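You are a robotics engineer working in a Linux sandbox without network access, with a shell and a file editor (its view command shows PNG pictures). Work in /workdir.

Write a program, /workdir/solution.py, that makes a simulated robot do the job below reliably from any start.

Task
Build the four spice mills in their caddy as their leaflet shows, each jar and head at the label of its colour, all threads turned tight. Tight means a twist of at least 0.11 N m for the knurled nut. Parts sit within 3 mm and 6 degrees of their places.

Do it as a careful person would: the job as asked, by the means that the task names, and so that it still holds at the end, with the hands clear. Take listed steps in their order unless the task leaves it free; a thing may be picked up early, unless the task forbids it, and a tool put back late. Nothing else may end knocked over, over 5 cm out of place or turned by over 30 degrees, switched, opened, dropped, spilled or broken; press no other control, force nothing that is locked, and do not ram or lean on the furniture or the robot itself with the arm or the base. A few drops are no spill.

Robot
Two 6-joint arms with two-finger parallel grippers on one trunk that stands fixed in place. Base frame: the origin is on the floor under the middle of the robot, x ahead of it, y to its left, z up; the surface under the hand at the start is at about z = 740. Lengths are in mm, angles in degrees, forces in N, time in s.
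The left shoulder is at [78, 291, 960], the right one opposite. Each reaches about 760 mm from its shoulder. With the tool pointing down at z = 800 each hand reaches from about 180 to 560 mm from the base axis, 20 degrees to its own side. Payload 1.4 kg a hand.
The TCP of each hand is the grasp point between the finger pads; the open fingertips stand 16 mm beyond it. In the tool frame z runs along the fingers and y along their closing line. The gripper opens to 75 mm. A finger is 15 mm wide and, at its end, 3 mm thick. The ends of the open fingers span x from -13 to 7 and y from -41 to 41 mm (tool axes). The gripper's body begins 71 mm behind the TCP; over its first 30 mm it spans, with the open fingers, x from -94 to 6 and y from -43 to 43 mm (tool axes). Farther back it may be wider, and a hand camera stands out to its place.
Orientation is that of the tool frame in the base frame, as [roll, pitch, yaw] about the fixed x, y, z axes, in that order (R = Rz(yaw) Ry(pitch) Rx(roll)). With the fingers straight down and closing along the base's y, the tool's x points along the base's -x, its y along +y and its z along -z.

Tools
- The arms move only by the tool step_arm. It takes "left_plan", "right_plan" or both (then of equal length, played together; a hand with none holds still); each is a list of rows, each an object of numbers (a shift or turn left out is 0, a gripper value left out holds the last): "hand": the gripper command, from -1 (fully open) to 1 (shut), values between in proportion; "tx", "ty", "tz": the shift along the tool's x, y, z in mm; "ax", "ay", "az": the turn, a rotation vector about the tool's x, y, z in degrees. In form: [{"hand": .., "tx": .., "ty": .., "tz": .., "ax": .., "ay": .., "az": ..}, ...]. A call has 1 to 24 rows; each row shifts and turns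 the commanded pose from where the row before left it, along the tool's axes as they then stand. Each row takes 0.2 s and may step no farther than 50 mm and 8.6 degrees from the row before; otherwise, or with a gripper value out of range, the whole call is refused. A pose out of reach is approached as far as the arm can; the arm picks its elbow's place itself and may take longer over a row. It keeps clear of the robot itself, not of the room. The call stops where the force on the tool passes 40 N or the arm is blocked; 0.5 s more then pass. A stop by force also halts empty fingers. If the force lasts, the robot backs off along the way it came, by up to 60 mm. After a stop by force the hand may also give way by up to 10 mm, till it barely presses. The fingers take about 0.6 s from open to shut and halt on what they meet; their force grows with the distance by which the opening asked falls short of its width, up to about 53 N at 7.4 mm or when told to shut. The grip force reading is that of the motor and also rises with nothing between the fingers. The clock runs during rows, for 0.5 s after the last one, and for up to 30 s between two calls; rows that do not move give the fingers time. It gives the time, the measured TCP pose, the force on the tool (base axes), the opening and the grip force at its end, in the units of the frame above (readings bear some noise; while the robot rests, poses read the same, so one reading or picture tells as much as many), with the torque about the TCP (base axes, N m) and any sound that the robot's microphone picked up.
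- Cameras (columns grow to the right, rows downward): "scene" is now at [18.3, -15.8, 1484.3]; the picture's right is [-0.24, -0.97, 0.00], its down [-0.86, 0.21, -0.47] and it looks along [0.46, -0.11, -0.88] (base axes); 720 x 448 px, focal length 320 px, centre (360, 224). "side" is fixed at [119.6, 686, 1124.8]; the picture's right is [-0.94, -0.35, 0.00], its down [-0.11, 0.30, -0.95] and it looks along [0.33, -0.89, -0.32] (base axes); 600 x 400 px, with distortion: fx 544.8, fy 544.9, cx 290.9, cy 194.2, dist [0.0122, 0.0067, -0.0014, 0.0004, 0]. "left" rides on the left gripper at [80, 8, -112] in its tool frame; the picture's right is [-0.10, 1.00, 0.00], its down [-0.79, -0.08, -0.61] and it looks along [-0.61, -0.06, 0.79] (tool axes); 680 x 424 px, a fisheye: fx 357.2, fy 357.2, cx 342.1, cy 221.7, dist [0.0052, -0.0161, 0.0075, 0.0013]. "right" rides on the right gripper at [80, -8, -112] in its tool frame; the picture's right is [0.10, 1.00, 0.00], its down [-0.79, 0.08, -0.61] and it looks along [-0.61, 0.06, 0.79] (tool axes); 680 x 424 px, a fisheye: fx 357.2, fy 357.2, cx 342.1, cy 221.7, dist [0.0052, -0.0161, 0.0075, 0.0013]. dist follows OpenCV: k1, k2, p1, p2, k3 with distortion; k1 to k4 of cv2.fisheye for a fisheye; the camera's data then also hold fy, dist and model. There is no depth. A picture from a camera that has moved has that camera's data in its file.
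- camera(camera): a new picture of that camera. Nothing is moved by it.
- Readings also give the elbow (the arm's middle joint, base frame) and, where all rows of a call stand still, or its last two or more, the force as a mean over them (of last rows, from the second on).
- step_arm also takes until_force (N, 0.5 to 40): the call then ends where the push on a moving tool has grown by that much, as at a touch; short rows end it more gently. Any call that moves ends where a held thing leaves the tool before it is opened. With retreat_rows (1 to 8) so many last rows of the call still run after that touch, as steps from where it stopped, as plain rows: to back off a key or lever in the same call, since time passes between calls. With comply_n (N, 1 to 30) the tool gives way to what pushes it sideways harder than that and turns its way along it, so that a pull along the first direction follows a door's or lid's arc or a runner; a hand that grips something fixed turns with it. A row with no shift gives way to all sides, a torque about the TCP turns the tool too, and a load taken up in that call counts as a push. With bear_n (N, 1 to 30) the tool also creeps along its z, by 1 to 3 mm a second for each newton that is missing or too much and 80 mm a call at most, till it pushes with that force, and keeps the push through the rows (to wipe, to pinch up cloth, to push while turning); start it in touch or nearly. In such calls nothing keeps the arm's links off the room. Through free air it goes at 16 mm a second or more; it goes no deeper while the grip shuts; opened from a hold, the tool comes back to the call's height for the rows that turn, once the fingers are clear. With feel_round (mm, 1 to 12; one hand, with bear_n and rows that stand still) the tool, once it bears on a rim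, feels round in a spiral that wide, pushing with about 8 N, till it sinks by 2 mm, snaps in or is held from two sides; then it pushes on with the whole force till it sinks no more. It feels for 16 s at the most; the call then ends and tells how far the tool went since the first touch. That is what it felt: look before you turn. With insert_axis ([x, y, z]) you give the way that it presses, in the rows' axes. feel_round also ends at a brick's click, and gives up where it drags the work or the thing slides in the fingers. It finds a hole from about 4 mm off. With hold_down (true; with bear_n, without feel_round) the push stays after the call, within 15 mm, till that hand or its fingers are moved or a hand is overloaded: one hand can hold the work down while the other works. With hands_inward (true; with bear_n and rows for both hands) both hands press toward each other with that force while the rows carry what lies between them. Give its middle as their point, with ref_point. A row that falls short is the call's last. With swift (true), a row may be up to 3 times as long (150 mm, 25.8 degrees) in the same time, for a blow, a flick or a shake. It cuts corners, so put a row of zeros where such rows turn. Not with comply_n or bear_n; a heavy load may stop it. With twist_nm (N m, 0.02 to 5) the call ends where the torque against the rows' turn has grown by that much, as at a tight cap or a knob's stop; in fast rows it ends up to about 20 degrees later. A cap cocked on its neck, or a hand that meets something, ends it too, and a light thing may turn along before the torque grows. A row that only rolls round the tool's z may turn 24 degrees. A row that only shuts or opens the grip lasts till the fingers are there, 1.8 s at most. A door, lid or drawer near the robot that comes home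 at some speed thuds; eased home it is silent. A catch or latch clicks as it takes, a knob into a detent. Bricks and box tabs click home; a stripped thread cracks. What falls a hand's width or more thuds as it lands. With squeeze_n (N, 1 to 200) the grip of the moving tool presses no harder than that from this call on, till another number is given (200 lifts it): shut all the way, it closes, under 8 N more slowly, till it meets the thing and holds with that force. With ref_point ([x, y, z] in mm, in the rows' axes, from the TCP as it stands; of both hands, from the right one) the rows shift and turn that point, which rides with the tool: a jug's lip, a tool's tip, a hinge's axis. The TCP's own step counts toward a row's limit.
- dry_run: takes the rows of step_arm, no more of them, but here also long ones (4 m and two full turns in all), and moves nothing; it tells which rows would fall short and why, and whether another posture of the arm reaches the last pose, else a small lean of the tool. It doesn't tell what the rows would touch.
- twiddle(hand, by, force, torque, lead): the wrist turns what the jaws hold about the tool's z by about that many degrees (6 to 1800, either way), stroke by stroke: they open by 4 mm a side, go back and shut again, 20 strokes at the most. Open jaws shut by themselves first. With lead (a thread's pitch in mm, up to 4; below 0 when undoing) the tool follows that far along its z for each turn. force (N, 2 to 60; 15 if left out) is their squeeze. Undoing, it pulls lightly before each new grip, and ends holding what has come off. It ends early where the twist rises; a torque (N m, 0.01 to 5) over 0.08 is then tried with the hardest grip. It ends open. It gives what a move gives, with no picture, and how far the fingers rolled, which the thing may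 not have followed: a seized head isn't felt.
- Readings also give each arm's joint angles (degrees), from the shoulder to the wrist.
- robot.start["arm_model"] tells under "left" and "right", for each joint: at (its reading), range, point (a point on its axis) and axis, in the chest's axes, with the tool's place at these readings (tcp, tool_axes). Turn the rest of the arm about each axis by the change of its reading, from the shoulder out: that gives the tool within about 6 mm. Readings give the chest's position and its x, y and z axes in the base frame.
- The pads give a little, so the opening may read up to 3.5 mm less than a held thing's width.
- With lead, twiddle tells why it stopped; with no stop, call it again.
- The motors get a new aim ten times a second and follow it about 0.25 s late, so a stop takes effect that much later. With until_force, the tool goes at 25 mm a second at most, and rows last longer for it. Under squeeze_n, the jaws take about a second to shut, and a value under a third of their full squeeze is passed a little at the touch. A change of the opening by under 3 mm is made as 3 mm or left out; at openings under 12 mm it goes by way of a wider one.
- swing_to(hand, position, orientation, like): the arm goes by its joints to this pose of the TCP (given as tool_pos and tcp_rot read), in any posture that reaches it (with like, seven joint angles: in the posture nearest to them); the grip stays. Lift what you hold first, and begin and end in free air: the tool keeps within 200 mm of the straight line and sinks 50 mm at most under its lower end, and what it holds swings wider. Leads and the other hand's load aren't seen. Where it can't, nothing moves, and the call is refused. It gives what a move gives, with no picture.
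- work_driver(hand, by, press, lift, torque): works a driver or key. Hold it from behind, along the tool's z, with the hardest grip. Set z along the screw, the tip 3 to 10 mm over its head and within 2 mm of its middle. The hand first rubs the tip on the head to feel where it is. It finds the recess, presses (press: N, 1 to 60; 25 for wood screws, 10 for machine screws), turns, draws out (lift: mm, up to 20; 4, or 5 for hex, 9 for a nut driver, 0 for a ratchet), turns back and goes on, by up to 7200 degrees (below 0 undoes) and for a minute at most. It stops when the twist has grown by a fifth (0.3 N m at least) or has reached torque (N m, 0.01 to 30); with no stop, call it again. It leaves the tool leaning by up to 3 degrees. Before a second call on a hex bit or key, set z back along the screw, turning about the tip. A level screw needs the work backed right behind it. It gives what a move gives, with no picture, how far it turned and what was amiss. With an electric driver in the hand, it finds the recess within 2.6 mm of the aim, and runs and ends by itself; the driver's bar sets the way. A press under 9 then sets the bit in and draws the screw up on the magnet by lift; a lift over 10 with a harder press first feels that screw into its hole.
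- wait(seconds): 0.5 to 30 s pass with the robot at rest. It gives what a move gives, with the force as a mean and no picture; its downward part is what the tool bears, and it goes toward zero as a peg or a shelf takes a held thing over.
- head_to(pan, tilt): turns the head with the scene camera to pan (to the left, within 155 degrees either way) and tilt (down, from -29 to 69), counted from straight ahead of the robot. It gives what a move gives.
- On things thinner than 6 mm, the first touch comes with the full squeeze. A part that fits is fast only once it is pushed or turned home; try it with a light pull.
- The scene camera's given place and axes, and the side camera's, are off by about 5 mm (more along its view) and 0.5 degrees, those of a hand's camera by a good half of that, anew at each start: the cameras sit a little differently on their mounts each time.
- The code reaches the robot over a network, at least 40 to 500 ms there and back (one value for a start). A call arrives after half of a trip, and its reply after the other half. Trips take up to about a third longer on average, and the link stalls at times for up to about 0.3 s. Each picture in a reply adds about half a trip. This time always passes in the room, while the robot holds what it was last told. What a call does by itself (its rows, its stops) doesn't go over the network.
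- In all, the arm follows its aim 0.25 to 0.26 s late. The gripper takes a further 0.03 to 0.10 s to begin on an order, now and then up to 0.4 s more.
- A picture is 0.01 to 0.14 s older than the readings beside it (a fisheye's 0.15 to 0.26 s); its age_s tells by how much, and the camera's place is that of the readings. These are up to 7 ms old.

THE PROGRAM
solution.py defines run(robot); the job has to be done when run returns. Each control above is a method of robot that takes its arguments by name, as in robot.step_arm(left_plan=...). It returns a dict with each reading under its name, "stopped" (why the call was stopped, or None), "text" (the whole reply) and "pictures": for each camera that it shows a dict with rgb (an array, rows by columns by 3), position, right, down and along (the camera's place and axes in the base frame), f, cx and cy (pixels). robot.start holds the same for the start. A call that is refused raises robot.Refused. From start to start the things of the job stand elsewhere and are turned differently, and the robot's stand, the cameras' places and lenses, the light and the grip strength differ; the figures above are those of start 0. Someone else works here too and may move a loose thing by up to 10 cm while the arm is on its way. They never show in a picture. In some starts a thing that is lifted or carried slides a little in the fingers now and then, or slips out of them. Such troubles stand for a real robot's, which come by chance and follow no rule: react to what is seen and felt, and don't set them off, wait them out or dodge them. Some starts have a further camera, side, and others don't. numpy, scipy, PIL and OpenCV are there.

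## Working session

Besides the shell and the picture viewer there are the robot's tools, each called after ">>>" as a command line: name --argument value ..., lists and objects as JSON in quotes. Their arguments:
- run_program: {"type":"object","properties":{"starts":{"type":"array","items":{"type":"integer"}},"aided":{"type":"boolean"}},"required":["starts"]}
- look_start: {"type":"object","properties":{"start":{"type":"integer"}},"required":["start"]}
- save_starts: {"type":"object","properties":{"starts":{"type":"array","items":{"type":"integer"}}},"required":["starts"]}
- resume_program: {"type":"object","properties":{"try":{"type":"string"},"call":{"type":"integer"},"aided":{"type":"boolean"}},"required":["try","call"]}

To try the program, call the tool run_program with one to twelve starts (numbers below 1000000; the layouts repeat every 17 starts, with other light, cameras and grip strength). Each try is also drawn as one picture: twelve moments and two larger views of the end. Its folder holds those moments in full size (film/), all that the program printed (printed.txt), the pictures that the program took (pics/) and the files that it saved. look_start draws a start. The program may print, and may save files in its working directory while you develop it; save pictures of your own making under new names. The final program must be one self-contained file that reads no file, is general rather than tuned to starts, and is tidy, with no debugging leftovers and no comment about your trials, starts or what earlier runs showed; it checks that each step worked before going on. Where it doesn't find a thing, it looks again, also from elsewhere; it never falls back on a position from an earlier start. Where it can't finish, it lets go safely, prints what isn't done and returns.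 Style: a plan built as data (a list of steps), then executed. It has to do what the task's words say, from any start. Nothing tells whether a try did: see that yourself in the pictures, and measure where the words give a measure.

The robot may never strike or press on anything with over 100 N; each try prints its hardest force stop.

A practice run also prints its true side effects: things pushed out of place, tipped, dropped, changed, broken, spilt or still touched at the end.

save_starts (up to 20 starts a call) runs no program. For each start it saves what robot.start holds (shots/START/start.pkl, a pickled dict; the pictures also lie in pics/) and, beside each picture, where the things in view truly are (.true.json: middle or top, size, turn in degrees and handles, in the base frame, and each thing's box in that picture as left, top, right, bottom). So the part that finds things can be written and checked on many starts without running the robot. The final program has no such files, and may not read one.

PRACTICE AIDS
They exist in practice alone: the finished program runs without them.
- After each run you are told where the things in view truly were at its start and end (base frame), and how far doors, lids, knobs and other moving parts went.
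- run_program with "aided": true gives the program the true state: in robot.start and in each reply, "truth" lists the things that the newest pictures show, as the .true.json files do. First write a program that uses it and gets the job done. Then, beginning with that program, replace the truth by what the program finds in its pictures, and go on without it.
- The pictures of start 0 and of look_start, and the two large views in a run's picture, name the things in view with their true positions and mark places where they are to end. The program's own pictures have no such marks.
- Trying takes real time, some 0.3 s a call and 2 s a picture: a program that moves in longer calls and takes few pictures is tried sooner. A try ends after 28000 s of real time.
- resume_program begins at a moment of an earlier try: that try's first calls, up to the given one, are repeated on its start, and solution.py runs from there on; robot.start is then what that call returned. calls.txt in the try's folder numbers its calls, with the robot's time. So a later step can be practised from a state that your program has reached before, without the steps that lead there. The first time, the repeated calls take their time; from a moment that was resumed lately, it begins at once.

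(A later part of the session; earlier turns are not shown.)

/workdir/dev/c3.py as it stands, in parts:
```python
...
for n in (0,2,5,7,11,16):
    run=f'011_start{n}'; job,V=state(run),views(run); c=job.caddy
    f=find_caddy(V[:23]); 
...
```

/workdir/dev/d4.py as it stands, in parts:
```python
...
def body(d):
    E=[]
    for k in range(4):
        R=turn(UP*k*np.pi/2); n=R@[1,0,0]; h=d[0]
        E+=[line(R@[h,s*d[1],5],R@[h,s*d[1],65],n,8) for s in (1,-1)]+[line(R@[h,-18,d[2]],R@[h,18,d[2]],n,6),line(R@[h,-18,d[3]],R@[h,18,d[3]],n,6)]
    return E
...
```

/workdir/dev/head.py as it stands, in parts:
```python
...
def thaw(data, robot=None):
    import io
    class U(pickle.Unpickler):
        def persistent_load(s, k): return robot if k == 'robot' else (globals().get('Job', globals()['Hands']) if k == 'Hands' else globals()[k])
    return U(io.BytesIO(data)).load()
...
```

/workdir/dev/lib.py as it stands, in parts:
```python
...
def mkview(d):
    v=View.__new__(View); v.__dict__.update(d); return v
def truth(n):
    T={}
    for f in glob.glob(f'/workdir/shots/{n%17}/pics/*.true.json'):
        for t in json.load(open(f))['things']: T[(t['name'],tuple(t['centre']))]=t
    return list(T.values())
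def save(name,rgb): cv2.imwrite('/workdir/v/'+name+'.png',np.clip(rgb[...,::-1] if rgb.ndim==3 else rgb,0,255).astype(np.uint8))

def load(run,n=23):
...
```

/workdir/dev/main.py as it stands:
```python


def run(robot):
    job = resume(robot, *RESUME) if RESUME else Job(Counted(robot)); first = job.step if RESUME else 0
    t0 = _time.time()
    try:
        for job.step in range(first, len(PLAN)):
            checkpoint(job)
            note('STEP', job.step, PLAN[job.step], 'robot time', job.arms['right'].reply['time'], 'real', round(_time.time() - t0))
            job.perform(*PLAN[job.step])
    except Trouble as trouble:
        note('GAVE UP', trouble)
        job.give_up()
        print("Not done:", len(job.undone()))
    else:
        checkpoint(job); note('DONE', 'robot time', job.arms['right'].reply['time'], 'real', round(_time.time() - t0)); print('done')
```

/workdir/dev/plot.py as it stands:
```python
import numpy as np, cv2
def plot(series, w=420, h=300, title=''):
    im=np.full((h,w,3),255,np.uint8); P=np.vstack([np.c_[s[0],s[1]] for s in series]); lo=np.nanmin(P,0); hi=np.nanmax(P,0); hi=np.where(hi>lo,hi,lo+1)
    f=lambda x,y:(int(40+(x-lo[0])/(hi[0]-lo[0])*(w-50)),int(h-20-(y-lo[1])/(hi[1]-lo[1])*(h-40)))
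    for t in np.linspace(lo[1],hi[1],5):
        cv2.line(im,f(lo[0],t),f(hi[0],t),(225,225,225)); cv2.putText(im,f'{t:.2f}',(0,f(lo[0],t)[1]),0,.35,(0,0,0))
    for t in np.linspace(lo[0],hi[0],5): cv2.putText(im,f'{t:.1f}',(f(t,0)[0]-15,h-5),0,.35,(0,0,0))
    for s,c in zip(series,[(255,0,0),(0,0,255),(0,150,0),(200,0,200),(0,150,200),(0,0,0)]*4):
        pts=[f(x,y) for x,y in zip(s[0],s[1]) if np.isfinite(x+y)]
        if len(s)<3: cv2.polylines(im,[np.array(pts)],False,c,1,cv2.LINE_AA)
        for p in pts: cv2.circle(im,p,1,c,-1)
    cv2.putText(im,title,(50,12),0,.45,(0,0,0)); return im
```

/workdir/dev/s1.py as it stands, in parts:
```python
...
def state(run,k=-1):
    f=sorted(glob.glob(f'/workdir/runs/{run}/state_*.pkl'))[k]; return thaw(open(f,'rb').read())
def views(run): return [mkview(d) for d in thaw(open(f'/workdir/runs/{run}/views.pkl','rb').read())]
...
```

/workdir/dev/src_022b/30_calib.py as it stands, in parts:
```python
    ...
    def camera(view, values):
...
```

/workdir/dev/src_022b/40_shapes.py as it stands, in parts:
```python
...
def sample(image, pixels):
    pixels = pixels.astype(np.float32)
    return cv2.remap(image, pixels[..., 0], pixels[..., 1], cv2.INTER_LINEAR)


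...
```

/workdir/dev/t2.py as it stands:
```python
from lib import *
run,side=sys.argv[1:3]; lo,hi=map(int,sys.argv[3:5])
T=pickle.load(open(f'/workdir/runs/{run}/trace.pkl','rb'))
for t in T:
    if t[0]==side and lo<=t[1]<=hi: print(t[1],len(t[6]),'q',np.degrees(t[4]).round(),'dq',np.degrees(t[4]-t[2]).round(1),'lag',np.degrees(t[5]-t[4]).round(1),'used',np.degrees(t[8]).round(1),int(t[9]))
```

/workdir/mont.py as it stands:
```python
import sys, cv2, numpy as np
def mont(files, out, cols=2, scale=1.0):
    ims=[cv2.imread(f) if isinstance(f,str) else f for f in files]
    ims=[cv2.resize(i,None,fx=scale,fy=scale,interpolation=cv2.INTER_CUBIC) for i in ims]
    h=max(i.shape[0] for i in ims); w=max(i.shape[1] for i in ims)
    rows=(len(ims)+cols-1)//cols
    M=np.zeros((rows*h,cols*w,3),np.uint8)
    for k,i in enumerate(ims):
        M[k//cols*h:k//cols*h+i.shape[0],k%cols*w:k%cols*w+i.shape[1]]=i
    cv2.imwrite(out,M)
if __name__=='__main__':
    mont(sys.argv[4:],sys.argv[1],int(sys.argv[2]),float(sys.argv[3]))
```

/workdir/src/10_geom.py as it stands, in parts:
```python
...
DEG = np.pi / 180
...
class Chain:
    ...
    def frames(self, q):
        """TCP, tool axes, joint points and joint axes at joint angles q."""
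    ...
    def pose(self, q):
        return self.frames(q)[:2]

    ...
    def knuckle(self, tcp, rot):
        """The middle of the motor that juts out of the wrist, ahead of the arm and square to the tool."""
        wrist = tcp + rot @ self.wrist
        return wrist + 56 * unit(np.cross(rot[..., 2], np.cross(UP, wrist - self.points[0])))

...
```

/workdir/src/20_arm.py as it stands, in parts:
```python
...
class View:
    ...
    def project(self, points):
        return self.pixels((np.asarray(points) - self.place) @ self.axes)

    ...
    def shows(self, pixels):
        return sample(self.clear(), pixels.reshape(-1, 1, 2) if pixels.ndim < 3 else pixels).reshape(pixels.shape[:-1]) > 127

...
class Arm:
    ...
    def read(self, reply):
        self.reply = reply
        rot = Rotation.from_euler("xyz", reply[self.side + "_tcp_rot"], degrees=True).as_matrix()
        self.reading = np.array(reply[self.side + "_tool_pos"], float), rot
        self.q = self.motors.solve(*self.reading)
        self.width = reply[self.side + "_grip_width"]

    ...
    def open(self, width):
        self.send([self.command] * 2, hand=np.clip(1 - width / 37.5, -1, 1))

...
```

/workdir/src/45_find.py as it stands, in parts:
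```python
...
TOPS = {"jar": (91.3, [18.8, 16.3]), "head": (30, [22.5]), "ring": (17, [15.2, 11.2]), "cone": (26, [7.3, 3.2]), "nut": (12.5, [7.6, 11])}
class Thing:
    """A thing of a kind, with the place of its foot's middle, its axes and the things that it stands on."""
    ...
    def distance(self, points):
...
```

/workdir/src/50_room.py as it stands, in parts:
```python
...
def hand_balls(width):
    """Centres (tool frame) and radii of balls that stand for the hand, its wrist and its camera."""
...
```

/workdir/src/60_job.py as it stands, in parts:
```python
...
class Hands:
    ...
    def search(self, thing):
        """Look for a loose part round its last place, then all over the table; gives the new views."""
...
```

```bash
cd /workdir/dev && cat lib.py | head -30; cat > q1.py <<'E'
from s1 import *
j=thaw(open('/workdir/runs/025_start38/state_0800.pkl','rb').read())
for t in j.room.things:
    if t.kind not in TOPS: print(t.kind,t.place,round(t.yaw/DEG,1), t.axes[:,0])
a=j.arms['right']
for q in ([2.1,53.1,63.3,53.4,89.7,2.7],[1.3,53.9,63.0,54.2,94.4,31.9]):
    q=np.radians(q)+a.offsets
    tcp,rot,P,A=a.chain.frames(q)
    print(tcp,P,a.chain.knuckle(tcp,rot), 'wrist', tcp+rot@a.chain.wrist)
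    for t in j.room.things:
        if t.kind in('leaflet','wall'): print(t.kind,t.distance(np.r_[P[2:],[a.chain.knuckle(tcp,rot)]]))
print([ (u['name'],u.get('centre'),u.get('size'),u.get('yaw')) for u in truth(38%17) if not u['name'].split()[-1] in ('jar','ring','cone','head','nut')])
E
python q1.py; python -c "
import cv2,numpy as np
a=[cv2.imread('/workdir/runs/025_start38/film/'+f) for f in ('08_1430s.png','11_2570s.png')]
print([x.shape for x in a]); cv2.imwrite('/workdir/v/a.png',np.hstack([cv2.resize(x,(800,int(800*x.shape[0]/x.shape[1]))) for x in a]))"
```

```text
import os; os.environ['OMP_NUM_THREADS']='1'
import pickle, glob, json, sys, time
sys.path.insert(0,'/workdir'); sys.path.insert(0,'/workdir/dev')
exec(open('/workdir/dev/head.py').read()); DEV['stdout']=True
for f in sorted(glob.glob('/workdir/src/*.py')): exec(compile(open(f).read(),f,'exec'))
exec(open("/workdir/dev/main.py").read())
cv2.setNumThreads(1)
from mont import mont
from plot import plot
np.set_printoptions(precision=2,suppress=True,linewidth=200)
class FakeRobot:
    def __init__(s,n): s.start=pickle.load(open(f'/workdir/shots/{n%17}/start.pkl','rb'))
def mkview(d):
    v=View.__new__(View); v.__dict__.update(d); return v
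def truth(n):
    T={}
    for f in glob.glob(f'/workdir/shots/{n%17}/pics/*.true.json'):
        for t in json.load(open(f))['things']: T[(t['name'],tuple(t['centre']))]=t
    return list(T.values())
def save(name,rgb): cv2.imwrite('/workdir/v/'+name+'.png',np.clip(rgb[...,::-1] if rgb.ndim==3 else rgb,0,255).astype(np.uint8))

def load(run,n=23):
    "calibrated views + arms of a survey log (cached)"
    st=int(run.split('start')[1]); f=f'/workdir/runs/{run}/cal2.pkl'
    arms={s:Arm(FakeRobot(st),s) for s in ('left','right')}
    V=[mkview(v) for v in pickle.load(open(f'/workdir/runs/{run}/log.pkl','rb'))[0]]
    if not os.path.exists(f):
        calibrate(arms,V[:n])
        for v in V[n:]:
            a=arms[v.side]; v.tcp,v.tool=a.chain.pose(v.joints+a.offsets); v.place=v.tcp+v.tool@a.mount[0]; v.axes=v.tool@a.mount[1]
bench [ 15.   0. 872.] 0.0 [1. 0. 0.]
caddy [417.49 -30.94 740.34] -0.4 [ 1.   -0.01 -0.  ]
leaflet [480.53   4.95 741.49] 1.1 [ 0.96  0.02 -0.27]
wall [ 671.36 -103.72  743.94] -0.5 [ 1.   -0.01  0.  ]
wall [1181.27  461.85  750.11] 89.5 [0.01 1.   0.  ]
wall [1091.33 -677.41  749.49] -90.5 [-0.01 -1.    0.  ]
[ 528.61 -285.73  820.36] [[  59.59 -299.41  916.48]
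 [  78.99 -298.71  957.67]
 [ 288.64 -292.08 1118.04]
 [ 534.95 -285.05 1064.6 ]
 [ 585.41 -283.8   997.53]
 [ 551.83 -285.11  956.58]] [ 601.69 -283.26 1000.07] wrist [ 546.38 -284.95  991.44]
leaflet [300.58  85.2   75.66  76.35  75.43]
wall [381.06 134.82  84.37 117.94  68.1 ]
wall [784.07 752.52 750.82 752.43 750.14]
wall [392.89 387.48 389.18 387.57 389.86]
[ 531.17 -284.67  814.97] [[  59.59 -299.41  916.48]
 [  79.   -298.99  957.67]
 [ 290.93 -295.29 1115.11]
 [ 536.84 -291.71 1059.53]
 [ 585.78 -291.17  991.33]
 [ 551.29 -294.91  951.3 ]] [ 602.12 -290.86  993.5 ] wrist [ 546.62 -291.78  986.12]
leaflet [298.6   89.96  83.04  86.13  83.03]
wall [378.74 132.87  83.94 118.39  67.6 ]
wall [786.63 759.16 758.19 762.23 757.73]
wall [389.19 380.84 381.81 377.77 382.27]
[]
[(400, 640, 3), (400, 640, 3)]
```

View /workdir/v/a.png

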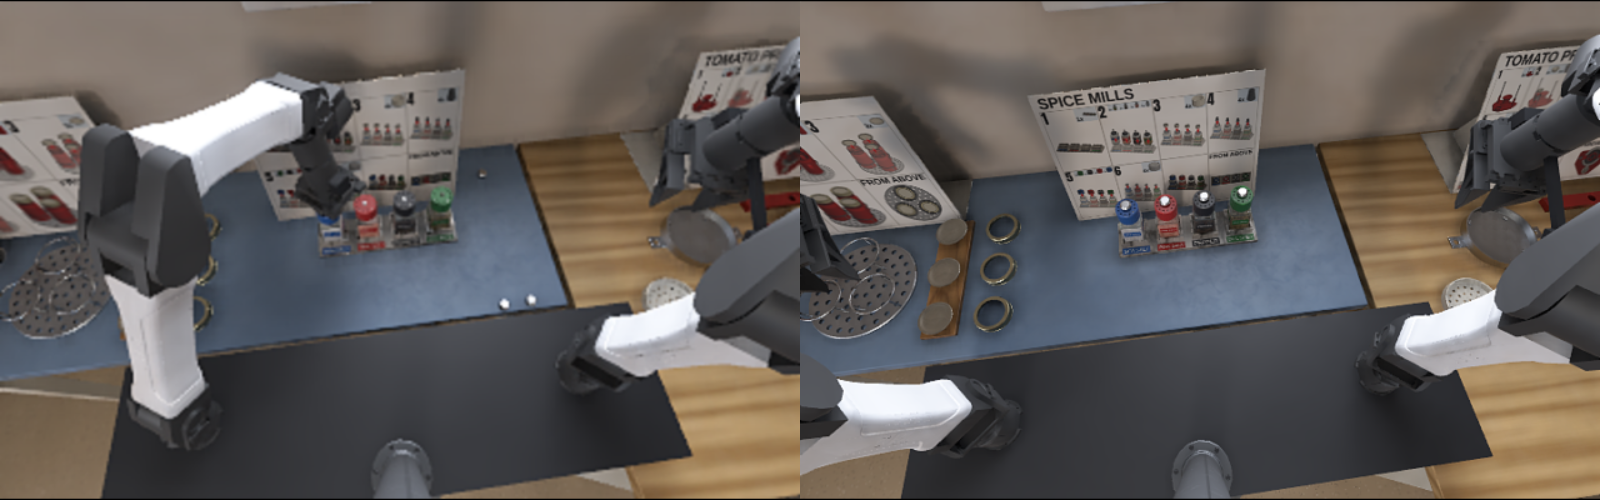

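```bash
cd /workdir && ls shots/4/pics; ls runs/025_start38/pics | tr '\n' ' ' | cut -c1-600; cd dev; python t2.py 025_start38 right 795 812 | cut -c1-200; python - <<'E'
from s1 import *
import glob
F=[f for f in sorted(glob.glob('/workdir/runs/025_start38/snaps/*.pkl')) if f.split('/')[-1][:4] in('0798','0810')]
I=[]
for f in F:
    d,_=thaw(open(f,'rb').read()); I.append(d['rgb'][::-1,::-1])
sc=pickle.load(open('/workdir/shots/4/start.pkl','rb'))['pictures']
I.append(cv2.resize(sc['scene']['rgb'],(680,424)))
I.append(cv2.resize(sc['side']['rgb'],(680,424)) if 'side' in sc else I[0]*0)
save('a',np.vstack([np.hstack(I[:2]),np.hstack(I[2:4])]))
E
```

```text
000_left.json
000_left.png
000_left.true.json
000_right.json
000_right.png
000_right.true.json
000_scene.json
000_scene.png
000_scene.true.json
000_side.json
000_side.png
000_side.true.json
000_left.json 000_left.png 000_right.json 000_right.png 000_scene.json 000_scene.png 000_side.json 000_side.png 007_right.json 007_right.png 010_right.json 010_right.png 012_right.json 012_right.png 015_right.json 015_right.png 018_right.json 018_right.png 020_right.json 020_right.png 023_right.json 023_right.png 025_right.json 025_right.png 029_right.json 029_right.png 031_right.json 031_right.png 034_right.json 034_right.png 036_right.json 036_right.png 040_left.json 040_left.png 043_left.json 043_left.png 045_left.json 045_left.png 048_left.json 048_left.png 050_left.json 050_left.png 053_l
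797 20 q [ 2. 53. 62. 55. 90.  3.] dq [ 42.5  59.2 -39.8 -13.6   6.4  24.7] lag [ 0.2  3.8 -1.1 -5.7  1.   0.7] used [ 0.4  1.5 -1.  -1.1  0.9  0.8] 0
803 25 q [ 1. 54. 62. 55. 95. 32.] dq [-1.2  0.8 -1.1  1.7  5.1 29.2] lag [-0.3  3.1 -1.6 -4.2  0.6  0.5] used [-0.4  1.5 -1.  -1.1  0.9  0.8] 0
809 35 q [ -2.  49.  60.  64.  69. -75.] dq [  -3.    -5.2   -3.    10.   -25.1 -106.8] lag [-0.4  1.7 -1.1 -1.1 -0.7 -1. ] used [-0.4  1.5 -1.  -1.1 -0.9 -0.8] 0
811 10 q [ -0.  52.  67.  53.  70. -74.] dq [  1.6   3.8   6.7 -10.9   0.7   1.3] lag [ 0.4  1.7  0.7 -1.2  0.9  0.7] used [ 0.4  1.5  0.6 -1.1  0.9  0.8] 1
```

View /workdir/v/a.png

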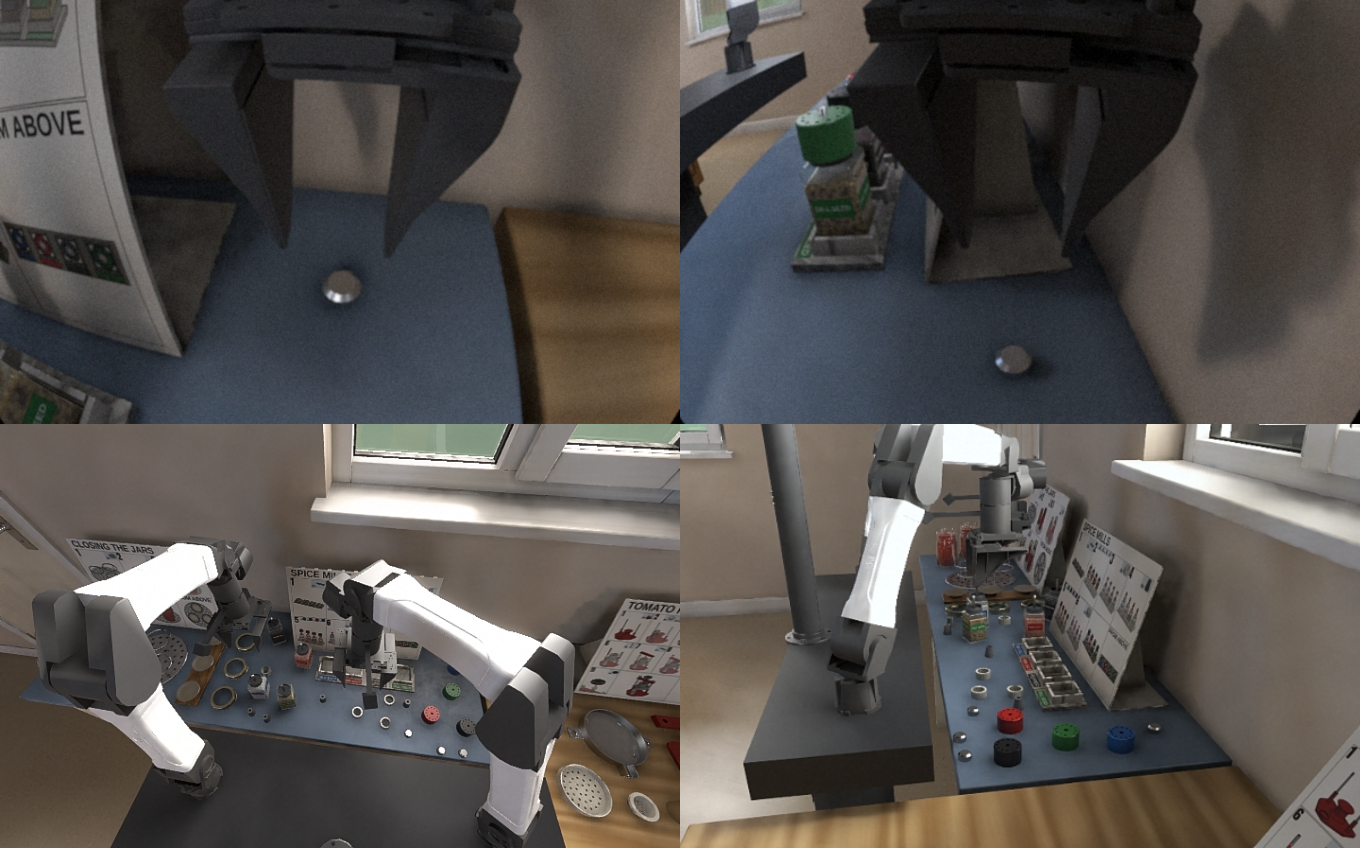

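```bash
cd /workdir/dev && cat w3.py; ls ../runs | tr '\n' ' '; ls ../runs/011_start4 | head; cat ../src/30_calib.py
```

```text
from s1 import *
def draw(j,mark=None):
    im=np.full((600,900,3),255,np.uint8); f=lambda p:(int(450-(p[1]-j.caddy.place[1])),int(300-(p[0]-j.caddy.place[0])))
    X,Y=np.meshgrid(300-np.arange(600.),450-np.arange(900.),indexing='ij'); P=np.dstack([X,Y,0*X])+j.caddy.place+5*UP
    for t in j.room.things:
        im[t.distance(P)<0]={'jar':(200,120,0),'head':(0,0,200),'ring':(0,160,0),'cone':(150,0,150),'nut':(0,140,220)}.get(t.kind,(190,190,190))
        if t.kind in TOPS and not t.supports: cv2.putText(im,f'{t.kind} {t.place[0]:.0f},{t.place[1]:.0f}',f(t.place+[-25,40,0]),0,.35,(0,0,0))
    return im
if __name__=='__main__':
    I=[draw(state(r)) for r in ('022_start22','022_start24')]
    cv2.imwrite('/workdir/v/a.png',np.hstack(I))
    print([ (round(t.yaw/DEG),t.place.round()) for t in state('022_start24').room.parts('jar')])
002_start1 003_start0 004_start0 004_start17 004_start2 005_start1 005_start5 006_start1 007_start1 008_start0 008_start10 008_start11 008_start12 008_start15 008_start3 008_start4 008_start8 008_start9 009_start0 010_start0 011_start0 011_start1 011_start10 011_start11 011_start13 011_start14 011_start16 011_start2 011_start3 011_start5 011_start6 011_start7 012_start0 013_start0 014_start0 015_start0 016_start0 017_start0 018_start0 019_start0 020_start0 020_start1 021_start1 022_start19 022_start20 022_start21 022_start22 022_start23 022_start24 022_start25 022_start26 023_start21 024_start21 025_start27 025_start28 025_start29 025_start31 025_start32 025_start33 025_start36 025_start38 025_start39 025_start40 025_start41 025_start43 

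# ---------------------------------------------------------------- calibration

def matched_rays(views):
    """Rays (camera axes) of features that two views share, with the numbers of the two views."""
    finder = cv2.SIFT_create(1200, contrastThreshold=0.02, enable_precise_upscale=True)
    features = []
    for view in views:
        points, codes = finder.detectAndCompute(cv2.cvtColor(view.rgb, cv2.COLOR_RGB2GRAY), view.clear())
        features.append((view.bearings([p.pt for p in points]), np.sqrt(codes / codes.sum(1, keepdims=True))))
    pairs, rays = [], []
    for i, (rays_i, codes_i) in enumerate(features):
        for j, (rays_j, codes_j) in enumerate(features[:i]):
            likeness = codes_i @ codes_j.T
            every, best = np.arange(len(codes_i)), likeness.argmax(1)
            top, mutual = likeness[every, best], likeness.argmax(0)[best] == every
            likeness[every, best] = 0
            ratio = (1 - top) / (1.001 - likeness.max(1))
            kept = [k for k in np.argsort(ratio)[:150] if ratio[k] < 0.55 and mutual[k]]
            if len(kept) >= 12:
                pairs += [(i, j)] * len(kept)
                rays += [(rays_i[k], rays_j[best[k]]) for k in kept]
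    return np.array(pairs), np.array(rays)


def calibrate(arms, views):
    """Fit each arm's joint offsets, camera mount and base so that the rays of shared features meet; gives where."""
    pairs, rays = matched_rays(views)
    if len(pairs) < 500:
        raise Trouble("the hand cameras see too little to calibrate the arms")
    doubts = [2 * DEG] * 6 + [3.0] * 3 + [0.3 * DEG] * 3 + [8.0] * 3 + [0.4 * DEG] * 2
    size = len(doubts)
    first = {side: size * k for k, side in enumerate(arms)}
    shared = size * len(arms)
    spread = np.r_[np.tile(doubts, len(arms)), np.tile([0.3] * 3 + [0.06 * DEG] * 3, len(views))]
    mounts = {side: arm.mount for side, arm in arms.items()}

    def camera(view, values):
        arm, (place, axes) = arms[view.side], mounts[view.side]
        arm.offsets = values[:6].copy()
        arm.mount = place + values[6:9], turn(values[9:12]) @ axes
        arm.chain.tilt = turn(np.r_[values[15:17], 0])
        arm.chain.shift = arm.chain.points[1] - arm.chain.tilt @ arm.chain.points[1] + values[12:15]
        view.tcp, view.tool = arm.chain.pose(view.joints + arm.offsets)
        return view.tcp + view.tool @ arm.mount[0], view.tool @ arm.mount[1]

    def miss(base, a, b):
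        across_a, across_b = np.cross(base, a), np.cross(base, b)
        return 357 * (across_a * b).sum(1) / np.sqrt((across_a ** 2 + across_b ** 2).sum(1) + 1e-9)

    x = np.zeros(len(spread))
    nudges = np.diag([0.01] * 3 + [1e-5] * 3)
    for scale in (30, 20, 12, 8, 5, 3, 2, 1.5, 1, 0.8, 0.6, 0.6, 0.6, 0.6, 0.6, 0.6):
        link = np.zeros((len(views), 6, len(x)))
        for k, view in enumerate(views):
            at, own = first[view.side], slice(shared + 6 * k, shared + 6 * k + 6)
            nudged = [camera(view, x[at:at + size] + step) for step in np.eye(size) * 1e-5]
            place, axes = camera(view, x[at:at + size])
            for n, (place2, axes2) in enumerate(nudged):
                link[k, :, at + n] = np.r_[place2 - place, turn_of(axes2 @ axes.T)] / 1e-5
            link[k, :, own] = np.eye(6) * (scale < 3)
            view.place, view.axes = place + x[own][:3], turn(x[own][3:]) @ axes
        places, axes = np.array([v.place for v in views]), np.array([v.axes for v in views])
        a, b = np.einsum("nkij,nkj->kni", axes[pairs], rays)
        base = places[pairs[:, 1]] - places[pairs[:, 0]]
        error = miss(base, a, b)
        slopes = [(miss(base - n[:3], a + np.cross(n[3:], a), b) - error) / n.sum() for n in nudges]
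        slopes += [(miss(base + n[:3], a, b + np.cross(n[3:], b)) - error) / n.sum() for n in nudges]
        normal = np.cross(a, b)
        reach = (np.cross(base, b) * normal).sum(1) / (normal ** 2).sum(1)
        height = places[pairs[:, 0], 2] + reach * a[:, 2]
        weight = ((reach > 80) & (reach < 1200) & (height > 600)) / (1 + (error / scale) ** 2) / scale
        slopes = np.array(slopes).T * weight[:, None]
        columns = (6 * pairs[:, :, None] + np.arange(6)).ravel()
        design = sparse.csr_matrix((slopes.ravel(), columns, 12 * np.arange(len(pairs) + 1)), (len(pairs), 6 * len(views)))
        link = link.reshape(-1, len(x))
        curvature = link.T @ ((design.T @ design) @ link) + np.diag(spread ** -2.0)
        x -= np.linalg.solve(curvature, link.T @ (design.T @ (error * weight)) + x / spread ** 2)
    agreeing = np.mean(np.abs(error) < 1)
    DEV.update(x=x, agreeing=agreeing, pairs=pairs, error=error, points=places[pairs[:, 0]] + reach[:, None] * a, cov=np.linalg.inv(curvature))  #DEV
    sides = np.array([view.side for view in views])[pairs]
    across = np.mean(np.abs(error[sides[:, 0] != sides[:, 1]]) < 1)
    note('calibration', round(agreeing, 2), round(across, 2), np.degrees(x[:6]), np.degrees(x[17:23]), x[34:].reshape(-1, 6)[:, :3].std(0))  #DEV
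    if min(agreeing, across) < 0.25:
        raise Trouble("the arms could not be calibrated")
    return (places[pairs[:, 0]] + reach[:, None] * a)[np.abs(error) < 0.5]
```

```bash
cd /workdir/dev && cat > w4.py <<'E'
from s1 import *
from multiprocessing import Pool
def one(n):
    run=next((r for r in (f'011_start{n}',f'025_start{n+17}',f'025_start{n+34}',f'022_start{n+17}') if glob.glob(f'/workdir/runs/{r}/state_*.pkl')),None)
    j=state(run,-1 if run[:3]=='011' else 4)
    if run[:3]=='011': V=views(run)
    else:
        F=sorted(glob.glob(f'/workdir/runs/{run}/snaps/*spot*.pkl')); V=[mkview(thaw(open(f,'rb').read())[0]) for f in F[::max(1,len(F)//70)]]
    X,Y=np.meshgrid(np.arange(360,-40,-3.),np.arange(560,-560,-3.),indexing='ij'); P=j.caddy.place+np.dstack([X,Y,0*X])@j.caddy.axes.T
    S=[]
    for v in V:
        px=v.project(P); ok=v.shows(px)&(np.linalg.norm(P-v.place,axis=-1)<520); s=sample(v.rgb,px).astype(np.float32); s[~ok]=np.nan; S.append(s)
    im=np.nan_to_num(np.nanmedian(S,0)); im=(255*(im/255)**.6).astype(np.uint8)
    for x in (150,200,250,300): im[int((360-x)/3),::3]=(255,255,0)
    L=[t for t in j.room.things if t.kind=='leaflet']
    lf=((L[0].place-j.caddy.place)@j.caddy.axes)[:2].round() if L else None
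    far=max(((t.place-j.caddy.place)@j.caddy.axes)[0] for t in j.room.things if t.kind in TOPS)
    cv2.putText(im,f'{n} cx{j.caddy.place[0]:.0f} y{j.caddy.yaw/DEG:.0f} lf{lf} far{far:.0f}',(2,128),0,.42,(0,255,0))
    return im
if __name__=='__main__':
    import warnings; warnings.simplefilter('ignore')
    I=Pool(6).map(one,range(17))+[None]; I[-1]=I[0]*0
    save('a',np.vstack([np.hstack(I[k:k+3]) for k in range(0,18,3)]))
E
python w4.py 2>&1 | tail -3; nproc
```

```text
2
```

View /workdir/v/a.png

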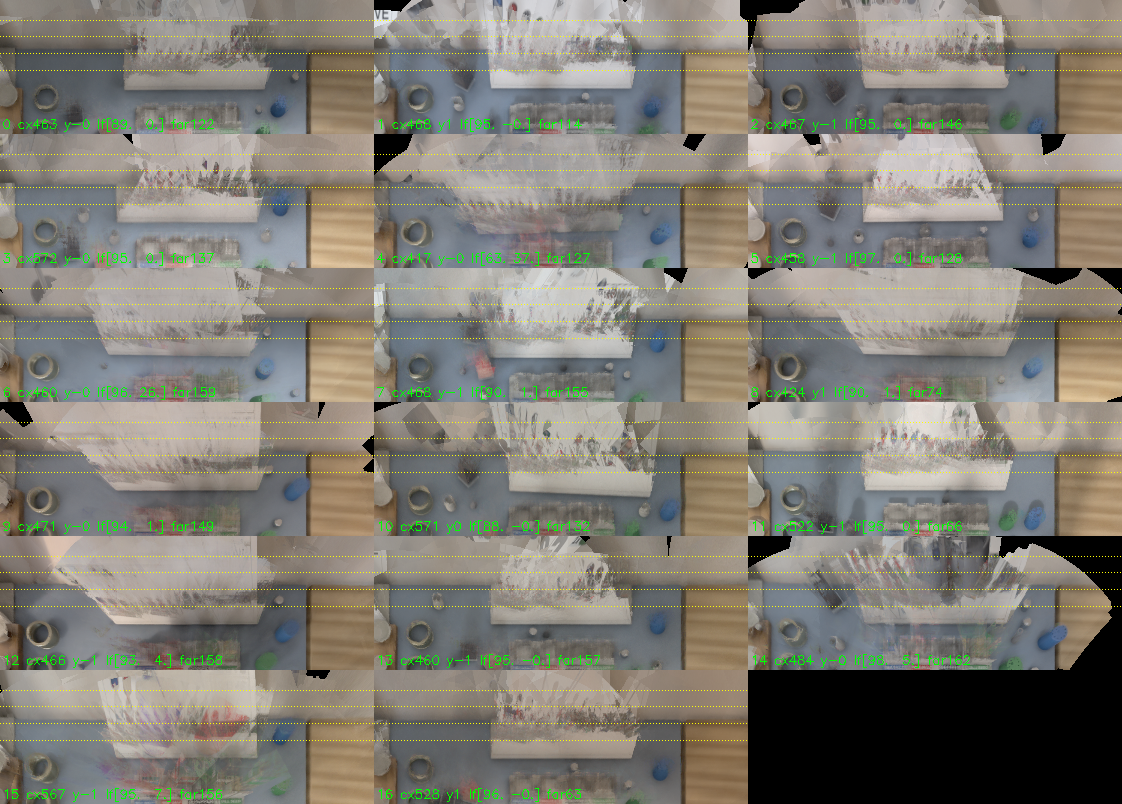

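```bash
cd /workdir/dev && cat > w5.py <<'E'
from s1 import *
for run in sorted(glob.glob('/workdir/runs/02[25]_start*')):
    run=run.split('/')[-1]; j=state(run)
    if j.caddy is None: continue
    T=pickle.load(open(f'/workdir/runs/{run}/trace.pkl','rb')); R=[]
    for t in T:
        a=j.arms[t[0]]; q=t[4]+a.offsets; tcp,rot=a.chain.pose(q)
        k=((a.chain.knuckle(tcp,rot)-j.caddy.place)@j.caddy.axes)
        B=hand_balls(t[10] if len(t)>10 else 60); P=(tcp+B[:,:3]@rot.T-j.caddy.place)@j.caddy.axes; e=P[:,0]+B[:,3]
        R.append((max(k[0]+36,e.max()),t[1],t[0][0],round(k[0]+36),round(e.max()),int(e.argmax())-len(B),np.degrees(t[5]-t[4]-t[8]).round(1)))
    R.sort(key=lambda r:-r[0])
    for r in R[:2]:
        if r[0]>200: print(run,*r[1:])
E
python w5.py
```

```text
022_start19 1326 r 190 218 -40 [ 0.5 -0.4  1.1  0.4 -0.4 -0.4]
022_start21 918 r 208 223 -40 [-0.3 -0.2  0.1 -1.   0.  -0.2]
022_start21 1127 r 207 223 -40 [-0.4  0.1 -0.5 -0.4  0.1 -0.1]
022_start25 60 l 210 187 -32 [ 0.1  0.3  0.8  0.3 -0.2 -0. ]
022_start26 91 l 199 219 -39 [-1.2  5.6  1.1 -9.9 -0.6 -0.9]
025_start29 1027 r 192 209 -40 [-0.  -0.8  0.8  0.   0.1 -0.2]
025_start29 1029 r 193 208 -26 [ 0.  -0.2  1.6 -1.3  0.  -0. ]
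025_start31 221 l 188 213 -40 [ 0.   0.3 -0.4  0.3 -0.1  0. ]
025_start31 219 l 188 213 -40 [ 0.   0.3  0.1 -0.1 -0.1  0. ]
025_start38 803 r 223 208 -40 [ 0.1  1.5 -0.6 -3.1 -0.3 -0.3]
025_start38 797 r 223 196 -30 [-0.2  2.3 -0.1 -4.7  0.  -0. ]
025_start39 207 l 181 202 -40 [ 0.1 -0.   0.6 -0.4  0.2  0.1]
025_start39 205 l 180 201 -40 [ 0.  -0.3  0.6 -0.2  0.4 -0.1]
```

```bash
cd /workdir/dev && cat > w6.py <<'E'
from s1 import *
import re
def gaps(a,q,w=75):
    tcp,rot,P,A=a.motors.frames(q); B=hand_balls(w); X=tcp+B[:,:3]@rot.T
    def seg(p,r):
        t=np.clip((X-p)@(r-p)/((r-p)@(r-p)),0,1); d=np.linalg.norm(X-p-t[:,None]*(r-p),axis=1)-B[:,3]; return d.min()
    base=P[0]*[1,1,0]
    return np.array([seg(base+[0,0,872],base+[0,0,960]),seg(P[1],P[2]),(Thing('bench',(15,0,872)).distance(X)-B[:,3]).min(),seg(np.array([0,0,870.]),np.array([0,0,1500.]))]),tcp
for run in ('025_start38','025_start40','025_start43','025_start31','022_start19'):
    j=state(run); L=open(f'/workdir/runs/{run}/log.txt').read()
    for blk in L.split('STOP time')[1:]:
        blk=blk[:1800]; m=re.search(r'(left|right) hand out of reach.*body.*',blk)
        if m:
            s=m.group(1); q=np.array(eval(re.search(s+r'_joint angles: (.*)',blk).group(1)))[[0,1,3,4,5,6]]
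            print(run,s,q,*gaps(j.arms[s],np.radians(q)),m.group(0)[-110:-70],m.group(0)[-32:])
R=[]
for run in sorted(glob.glob('/workdir/runs/025_start*')):
    run=run.split('/')[-1]; j=state(run)
    for t in pickle.load(open(f'/workdir/runs/{run}/trace.pkl','rb')):
        for c in t[6]:
            if c[2]>120*DEG: R.append((*gaps(j.arms[t[0]],c)[0],*np.degrees(c)))
R=np.array(R)
for k in range(4): print(k); print(R[np.argsort(R[:,k])[:60:12]].round())
E
python w6.py
```

```text
025_start38 left [ -0.6 -20.7 143.2  37.5  89.7  -1.5] [ 63.49  43.6   71.13 313.82] [266.39 302.54 884.98] d as far as the arm can: row 12 (row 12: short by 3.0 mm and 0.0 degrees)
025_start38 left [ -0.5 -20.7 143.3  37.5  89.6  -1.6] [ 63.06  43.17  70.84 313.63] [265.83 301.96 884.49] d as far as the arm can: row 11 (row 11: short by 3.0 mm and 0.0 degrees)
025_start40 left [ -2.2 -33.  142.4  42.6  83.4 -10.5] [ 57.42  39.64  76.04 323.28] [262.18 296.7  924.08] hed as far as the arm can: row 9 (row 9: short by 5.0 mm and 1.0 degrees)
025_start43 right [-26.  -49.3 137.8  54.2  77.3 -15.2] [ 54.17  41.39  93.96 326.14] [ 227.8  -353.58  982.95] d as far as the arm can: row 20 (row 20: short by 6.0 mm and 1.0 degrees)
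025_start31 right [  2.8 -20.  141.   42.2  90.7   0.6] [ 61.62  42.31  70.25 304.26] [ 257.69 -292.1   890.49] d as far as the arm can: row 10 (row 10: short by 3.0 mm and 1.0 degrees)
025_start31 right [  3.1 -19.6 140.5  42.2  90.8   1.2] [ 63.94  44.65  72.74 303.54] [ 259.93 -290.77  891.58] d as far as the arm can: row 10 (row 10: short by 4.0 mm and 2.0 degrees)
025_start31 right [  2.7 -19.8 140.   42.4  90.6   0.7] [ 65.68  46.49  74.38 305.51] [ 262.11 -291.87  894.47] d as far as the arm can: row 10 (row 10: short by 6.0 mm and 2.0 degrees)
025_start31 right [  2.7 -19.8 140.6  42.   90.7   0.8] [ 63.9   44.59  73.08 304.86] [ 260.52 -292.16  891.84] d as far as the arm can: row 10 (row 10: short by 6.0 mm and 2.0 degrees)
025_start31 right [  2.8 -19.6 140.2  42.3  90.7   0.8] [ 65.03  45.79  73.73 305.06] [ 261.21 -291.77  892.94] d as far as the arm can: row 10 (row 10: short by 6.0 mm and 2.0 degrees)
022_start19 left [  5.8 -30.5 148.5  33.  101.8  19.9] [ 70.24  52.13  57.36 272.28] [271.57 298.05 895.74] d as far as the arm can: row 19 (row 19: short by 9.0 mm and 0.0 degrees)
0
[[ 51.  32.  53. 315.   2. -27. 147.  39.  88. -12.]
 [ 58.  40.  61. 319.   2. -25. 144.  40.  88. -12.]
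 [ 66.  48.  69. 324.   2. -24. 142.  41.  88. -12.]
 [ 73.  54.  78. 316.   0. -20. 141.  38.  91.  -1.]
 [ 79.  60.  65. 273.  20. -16. 136.  45.  94.   6.]]
1
[[ 51.  32.  53. 315.   2. -27. 147.  39.  88. -12.]
 [ 59.  39.  63. 310.   0. -22. 146.  35.  91.  -1.]
 [ 71.  51.  48. 257.  24. -22. 143.  35.  86.  -4.]
 [ 73.  56.  69. 337.  -3. -22. 139.  45.  86. -15.]
 [ 77.  61.  90. 339.  -7. -29. 136.  46.  85. -12.]]
2
[[106. 122. -16. 263.  24.  16. 153.  19. 100. -49.]
 [ 95. 113. -12. 263.  23.   5. 151.  33. 102. -51.]
 [ 96. 112.  -6. 261.  24.   1. 149.  38. 102. -50.]
 [101. 105.  -2. 254.  25.  -2. 146.  43.  99. -48.]
 [122. 122.  -0. 242.  21.   0. 154.  21.  80. -54.]]
3
[[186. 166.  45. 157.  54.   4. 122.  33.  98.  24.]
 [179. 158.  36. 180.  54.   5. 122.  31.  88.  -4.]
 [200. 195.  15. 195.  53.  25. 121.  20.  86.  -6.]
 [192. 194.  12. 197.  53.  28. 123.  18.  88.  -6.]
 [192. 198.  11. 199.  53.  29. 123.  16.  88.  -6.]]
```

```bash
cd /workdir && grep -A24 "^\[290\] STOP" runs/025_start41/log.txt | grep -v "^left\|chest" | cut -c1-200; sed -n 289,298p runs/025_start41/calls.txt; cd dev; python t2.py 025_start41 right 288 296 | cut -c1-170; grep -c "left the tool\|slipped" ../runs/02[0-4]*/log.txt; python - <<'E'
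from s1 import *
F=[f for f in sorted(glob.glob('/workdir/runs/025_start41/snaps/*candidate*.pkl'))][:3]
I=[thaw(open(f,'rb').read())[0]['rgb'][::-1,::-1] for f in F]
I.append(cv2.resize(cv2.imread(sorted(glob.glob('/workdir/runs/025_start41/film/*'))[-1])[...,::-1],(680,424)))
save('a',np.vstack([np.hstack(I[:2]),np.hstack(I[2:4])]))
E
```

```text
[290] STOP time: 611.3
right_tool_pos: [315.7, -42.1, 860.5]
right_tcp_rot: [178.6, 8.1, -150.2]
right_ft_force: [0.1, -0.2, -1.3]
right_moment: [0.03, -0.02, 0.01]
right_grip_width: 30.8
right_grasp_force: 0.0
right_joint angles: [43.8, 26.1, 0.0, 99.2, 46.5, 90.6, 13.9]
right_elbow: [157.9, -206.1, 1197.0]
right joints allow a turn about the tool's z of: [100.0, -140.0]
head pan, tilt: [-19.2, 64.1]
stopped in row 8 (right hand): the held thing left the tool; the commanded pose is now the measured one
[291] TROUBLE the right arm was stopped: stopped in row 8 (right hand): the held thing left the tool; the commanded pose is now the measured one
[302] candidate jar [426.5  135.75 740.  ] 0.49 2
[304] candidate jar [293.   223.25 740.  ] 0.2 3
289 609.0 s step_arm
290 611.3 s step_arm
291 612.2 s swing_to
292 613.4 s step_arm
293 616.7 s step_arm
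294 616.8 s camera
295 619.4 s step_arm
296 619.5 s camera
297 623.7 s step_arm
298 623.8 s camera
293 13 q [ 38. -12. 136.  34.  82. -20.] dq [ -6.1 -37.8  36.5 -11.8  -8.9 -34.1] lag [-0.5 -0.9  0.8 -1.  -0.8 -0.8] used [-0.4 -1.1  0.9 -1.1 -1.  -0.9] 0
295 9 q [ 54.   4. 121.  32.  87.  -5.] dq [ 15.7  15.9 -14.5  -2.6   5.1  14.8] lag [ 0.5  1.   0.9 -1.   1.2  1. ] used [ 0.4  1.1  0.9 -1.1  1.   0.9] 0
../runs/020_start0/log.txt:0
../runs/020_start1/log.txt:0
../runs/021_start1/log.txt:0
../runs/022_start19/log.txt:2
../runs/022_start20/log.txt:2
../runs/022_start21/log.txt:4
../runs/022_start22/log.txt:0
../runs/022_start23/log.txt:2
../runs/022_start24/log.txt:0
../runs/022_start25/log.txt:0
../runs/022_start26/log.txt:0
../runs/024_start21/log.txt:4
```

View /workdir/v/a.png

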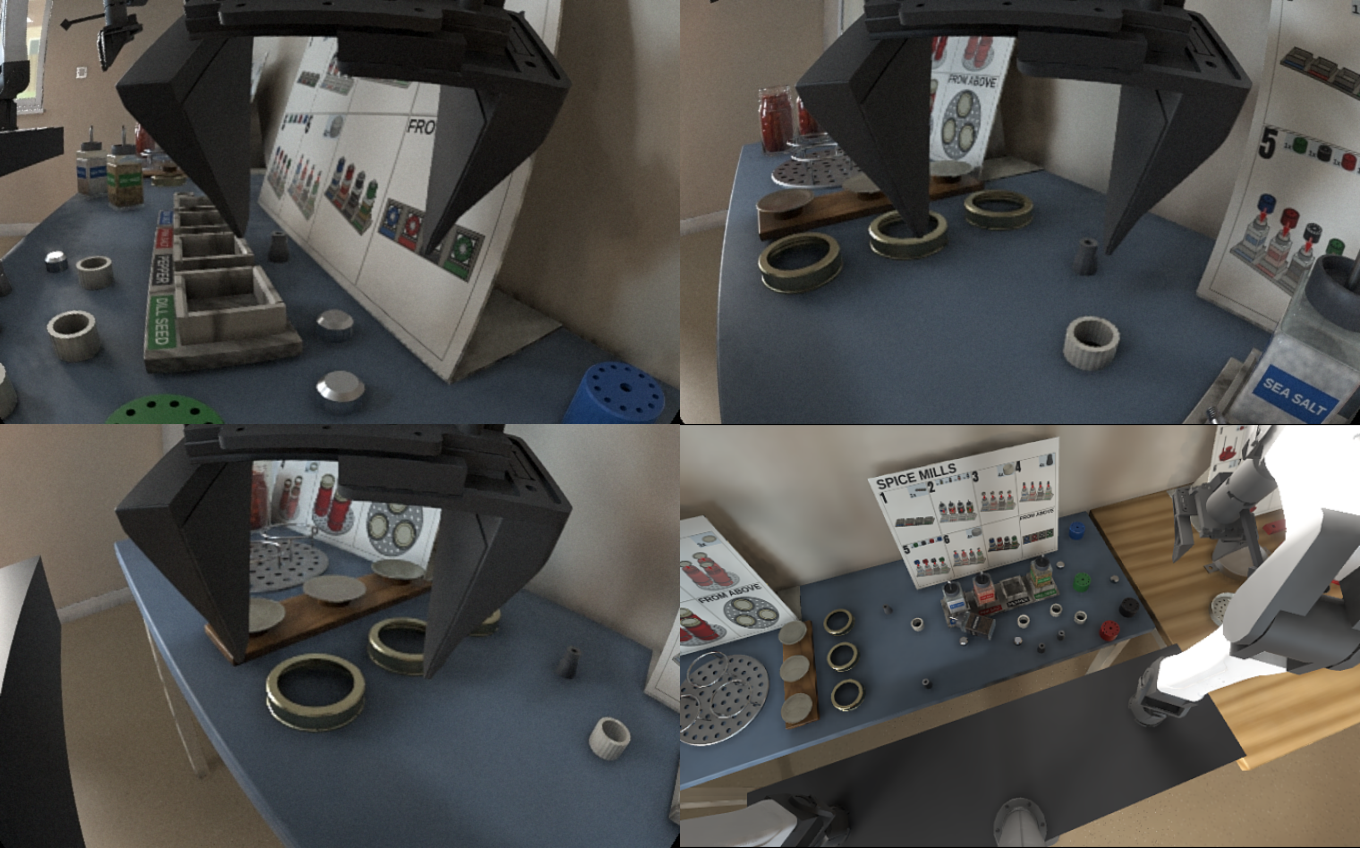

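```bash
cd /workdir && cp solution.py /tmp/sol_025.py && cat > solution.py <<'E'
import cv2
def run(robot):
    print(robot.start['text'][-300:])
    for c in ('right','scene'):
        p=robot.camera(camera=c)['pictures'][c]; cv2.imwrite(f'slip_{c}.png',p['rgb'][...,::-1])
    robot.wait(seconds=2)
    p=robot.camera(camera='right')['pictures']['right']; cv2.imwrite('slip_right2.png',p['rgb'][...,::-1])
E
```

```text
(no output)
```

>>> resume_program --try "025_start41" --call 290

```text
start 41: the simulator could not run this start; take another
```

```bash
cd /workdir; ls runs | tail -4; head -3 runs/025_start41/calls.txt; sed -n 288,292p runs/025_start41/calls.txt
```

```text
025_start40
025_start41
025_start43
026_start41
1 0.8 s swing_to
2 5.0 s step_arm
3 5.9 s swing_to
288 606.5 s camera
289 609.0 s step_arm
290 611.3 s step_arm
291 612.2 s swing_to
292 613.4 s step_arm
```

>>> resume_program --try "025_start41" --call 291

```text
start 41: the program ran to its end; ended at 615 s after 4 calls; force stops 0; side effects: none; picture: runs/027_start41/film.png
truly, at the start (base frame, mm): sea salt mill jar middle [295.0, 196.0, 800.0], turned -137.0 degrees; grinding ring middle [377.0, -160.0, 748.0], turned -5.0 degrees; grinding cone middle [530.0, 168.0, 753.0], turned 139.0 degrees; blue mill head middle [613.0, -415.0, 755.0], turned -100.0 degrees; pink salt mill jar middle [528.0, 102.0, 800.0], turned -168.0 degrees; grinding ring middle [459.0, 102.0, 748.0], turned 60.0 degrees; grinding cone middle [290.0, -176.0, 753.0], turned -180.0 degrees; red mill head middle [276.0, -356.0, 755.0], turned -8.0 degrees; pepper mill jar middle [635.0, 143.0, 800.0], turned -9.0 degrees; grinding ring middle [338.0, -305.0, 748.0], turned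 -172.0 degrees; grinding cone middle [541.0, -134.0, 753.0], turned 103.0 degrees; black mill head middle [321.0, -437.0, 755.0], turned 112.0 degrees; dill seed mill jar middle [369.0, 104.0, 800.0], turned 120.0 degrees; grinding ring middle [380.0, -253.0, 748.0], turned 93.0 degrees; grinding cone middle [306.0, -236.0, 753.0], turned 22.0 degrees; green mill head middle [436.0, -352.0, 755.0], turned -50.0 degrees
truly, at the end (base frame, mm): sea salt mill jar middle [474.0, -9.0, 812.0], turned -90.0 degrees; grinding ring middle [377.0, -160.0, 748.0], turned -5.0 degrees; grinding cone middle [530.0, 168.0, 753.0], turned 139.0 degrees; blue mill head middle [613.0, -415.0, 755.0], turned -100.0 degrees; pink salt mill jar middle [474.0, -87.0, 812.0], turned -180.0 degrees; grinding ring middle [459.0, 102.0, 748.0], turned 60.0 degrees; grinding cone middle [290.0, -176.0, 753.0], turned -180.0 degrees; red mill head middle [276.0, -356.0, 755.0], turned -8.0 degrees; pepper mill jar middle [406.0, -27.0, 771.0], turned 0.0 degrees; grinding ring middle [338.0, -305.0, 748.0], turned -172.0 degrees; grinding cone middle [294.0, 113.0, 753.0], turned 135.0 degrees; black mill head middle [321.0, -437.0, 755.0], turned 112.0 degrees; dill seed mill jar middle [474.0, -243.0, 812.0], turned 90.0 degrees; grinding ring middle [380.0, -253.0, 748.0], turned 93.0 degrees; grinding cone middle [306.0, -236.0, 753.0], turned 22.0 degrees; green mill head middle [436.0, -352.0, 755.0], turned -50.0 degrees
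moment: [0.02, -0.02, 0.01]
right_grip_width: 10.6
right_grasp_force: 0.0
right_joint angles: [43.9, 26.2, 0.0, 99.2, 46.4, 90.4, 13.9]
right_elbow: [158.1, -205.1, 1197.1]
chest position: [0.0, 0.1, 960.1]
chest axes: [[1.0, 0.0, 0.0], [0.0, 1.0, 0.0], [0.0, 0.0, 1.0]]
head pan, tilt: [-19.2, 64.1]
```

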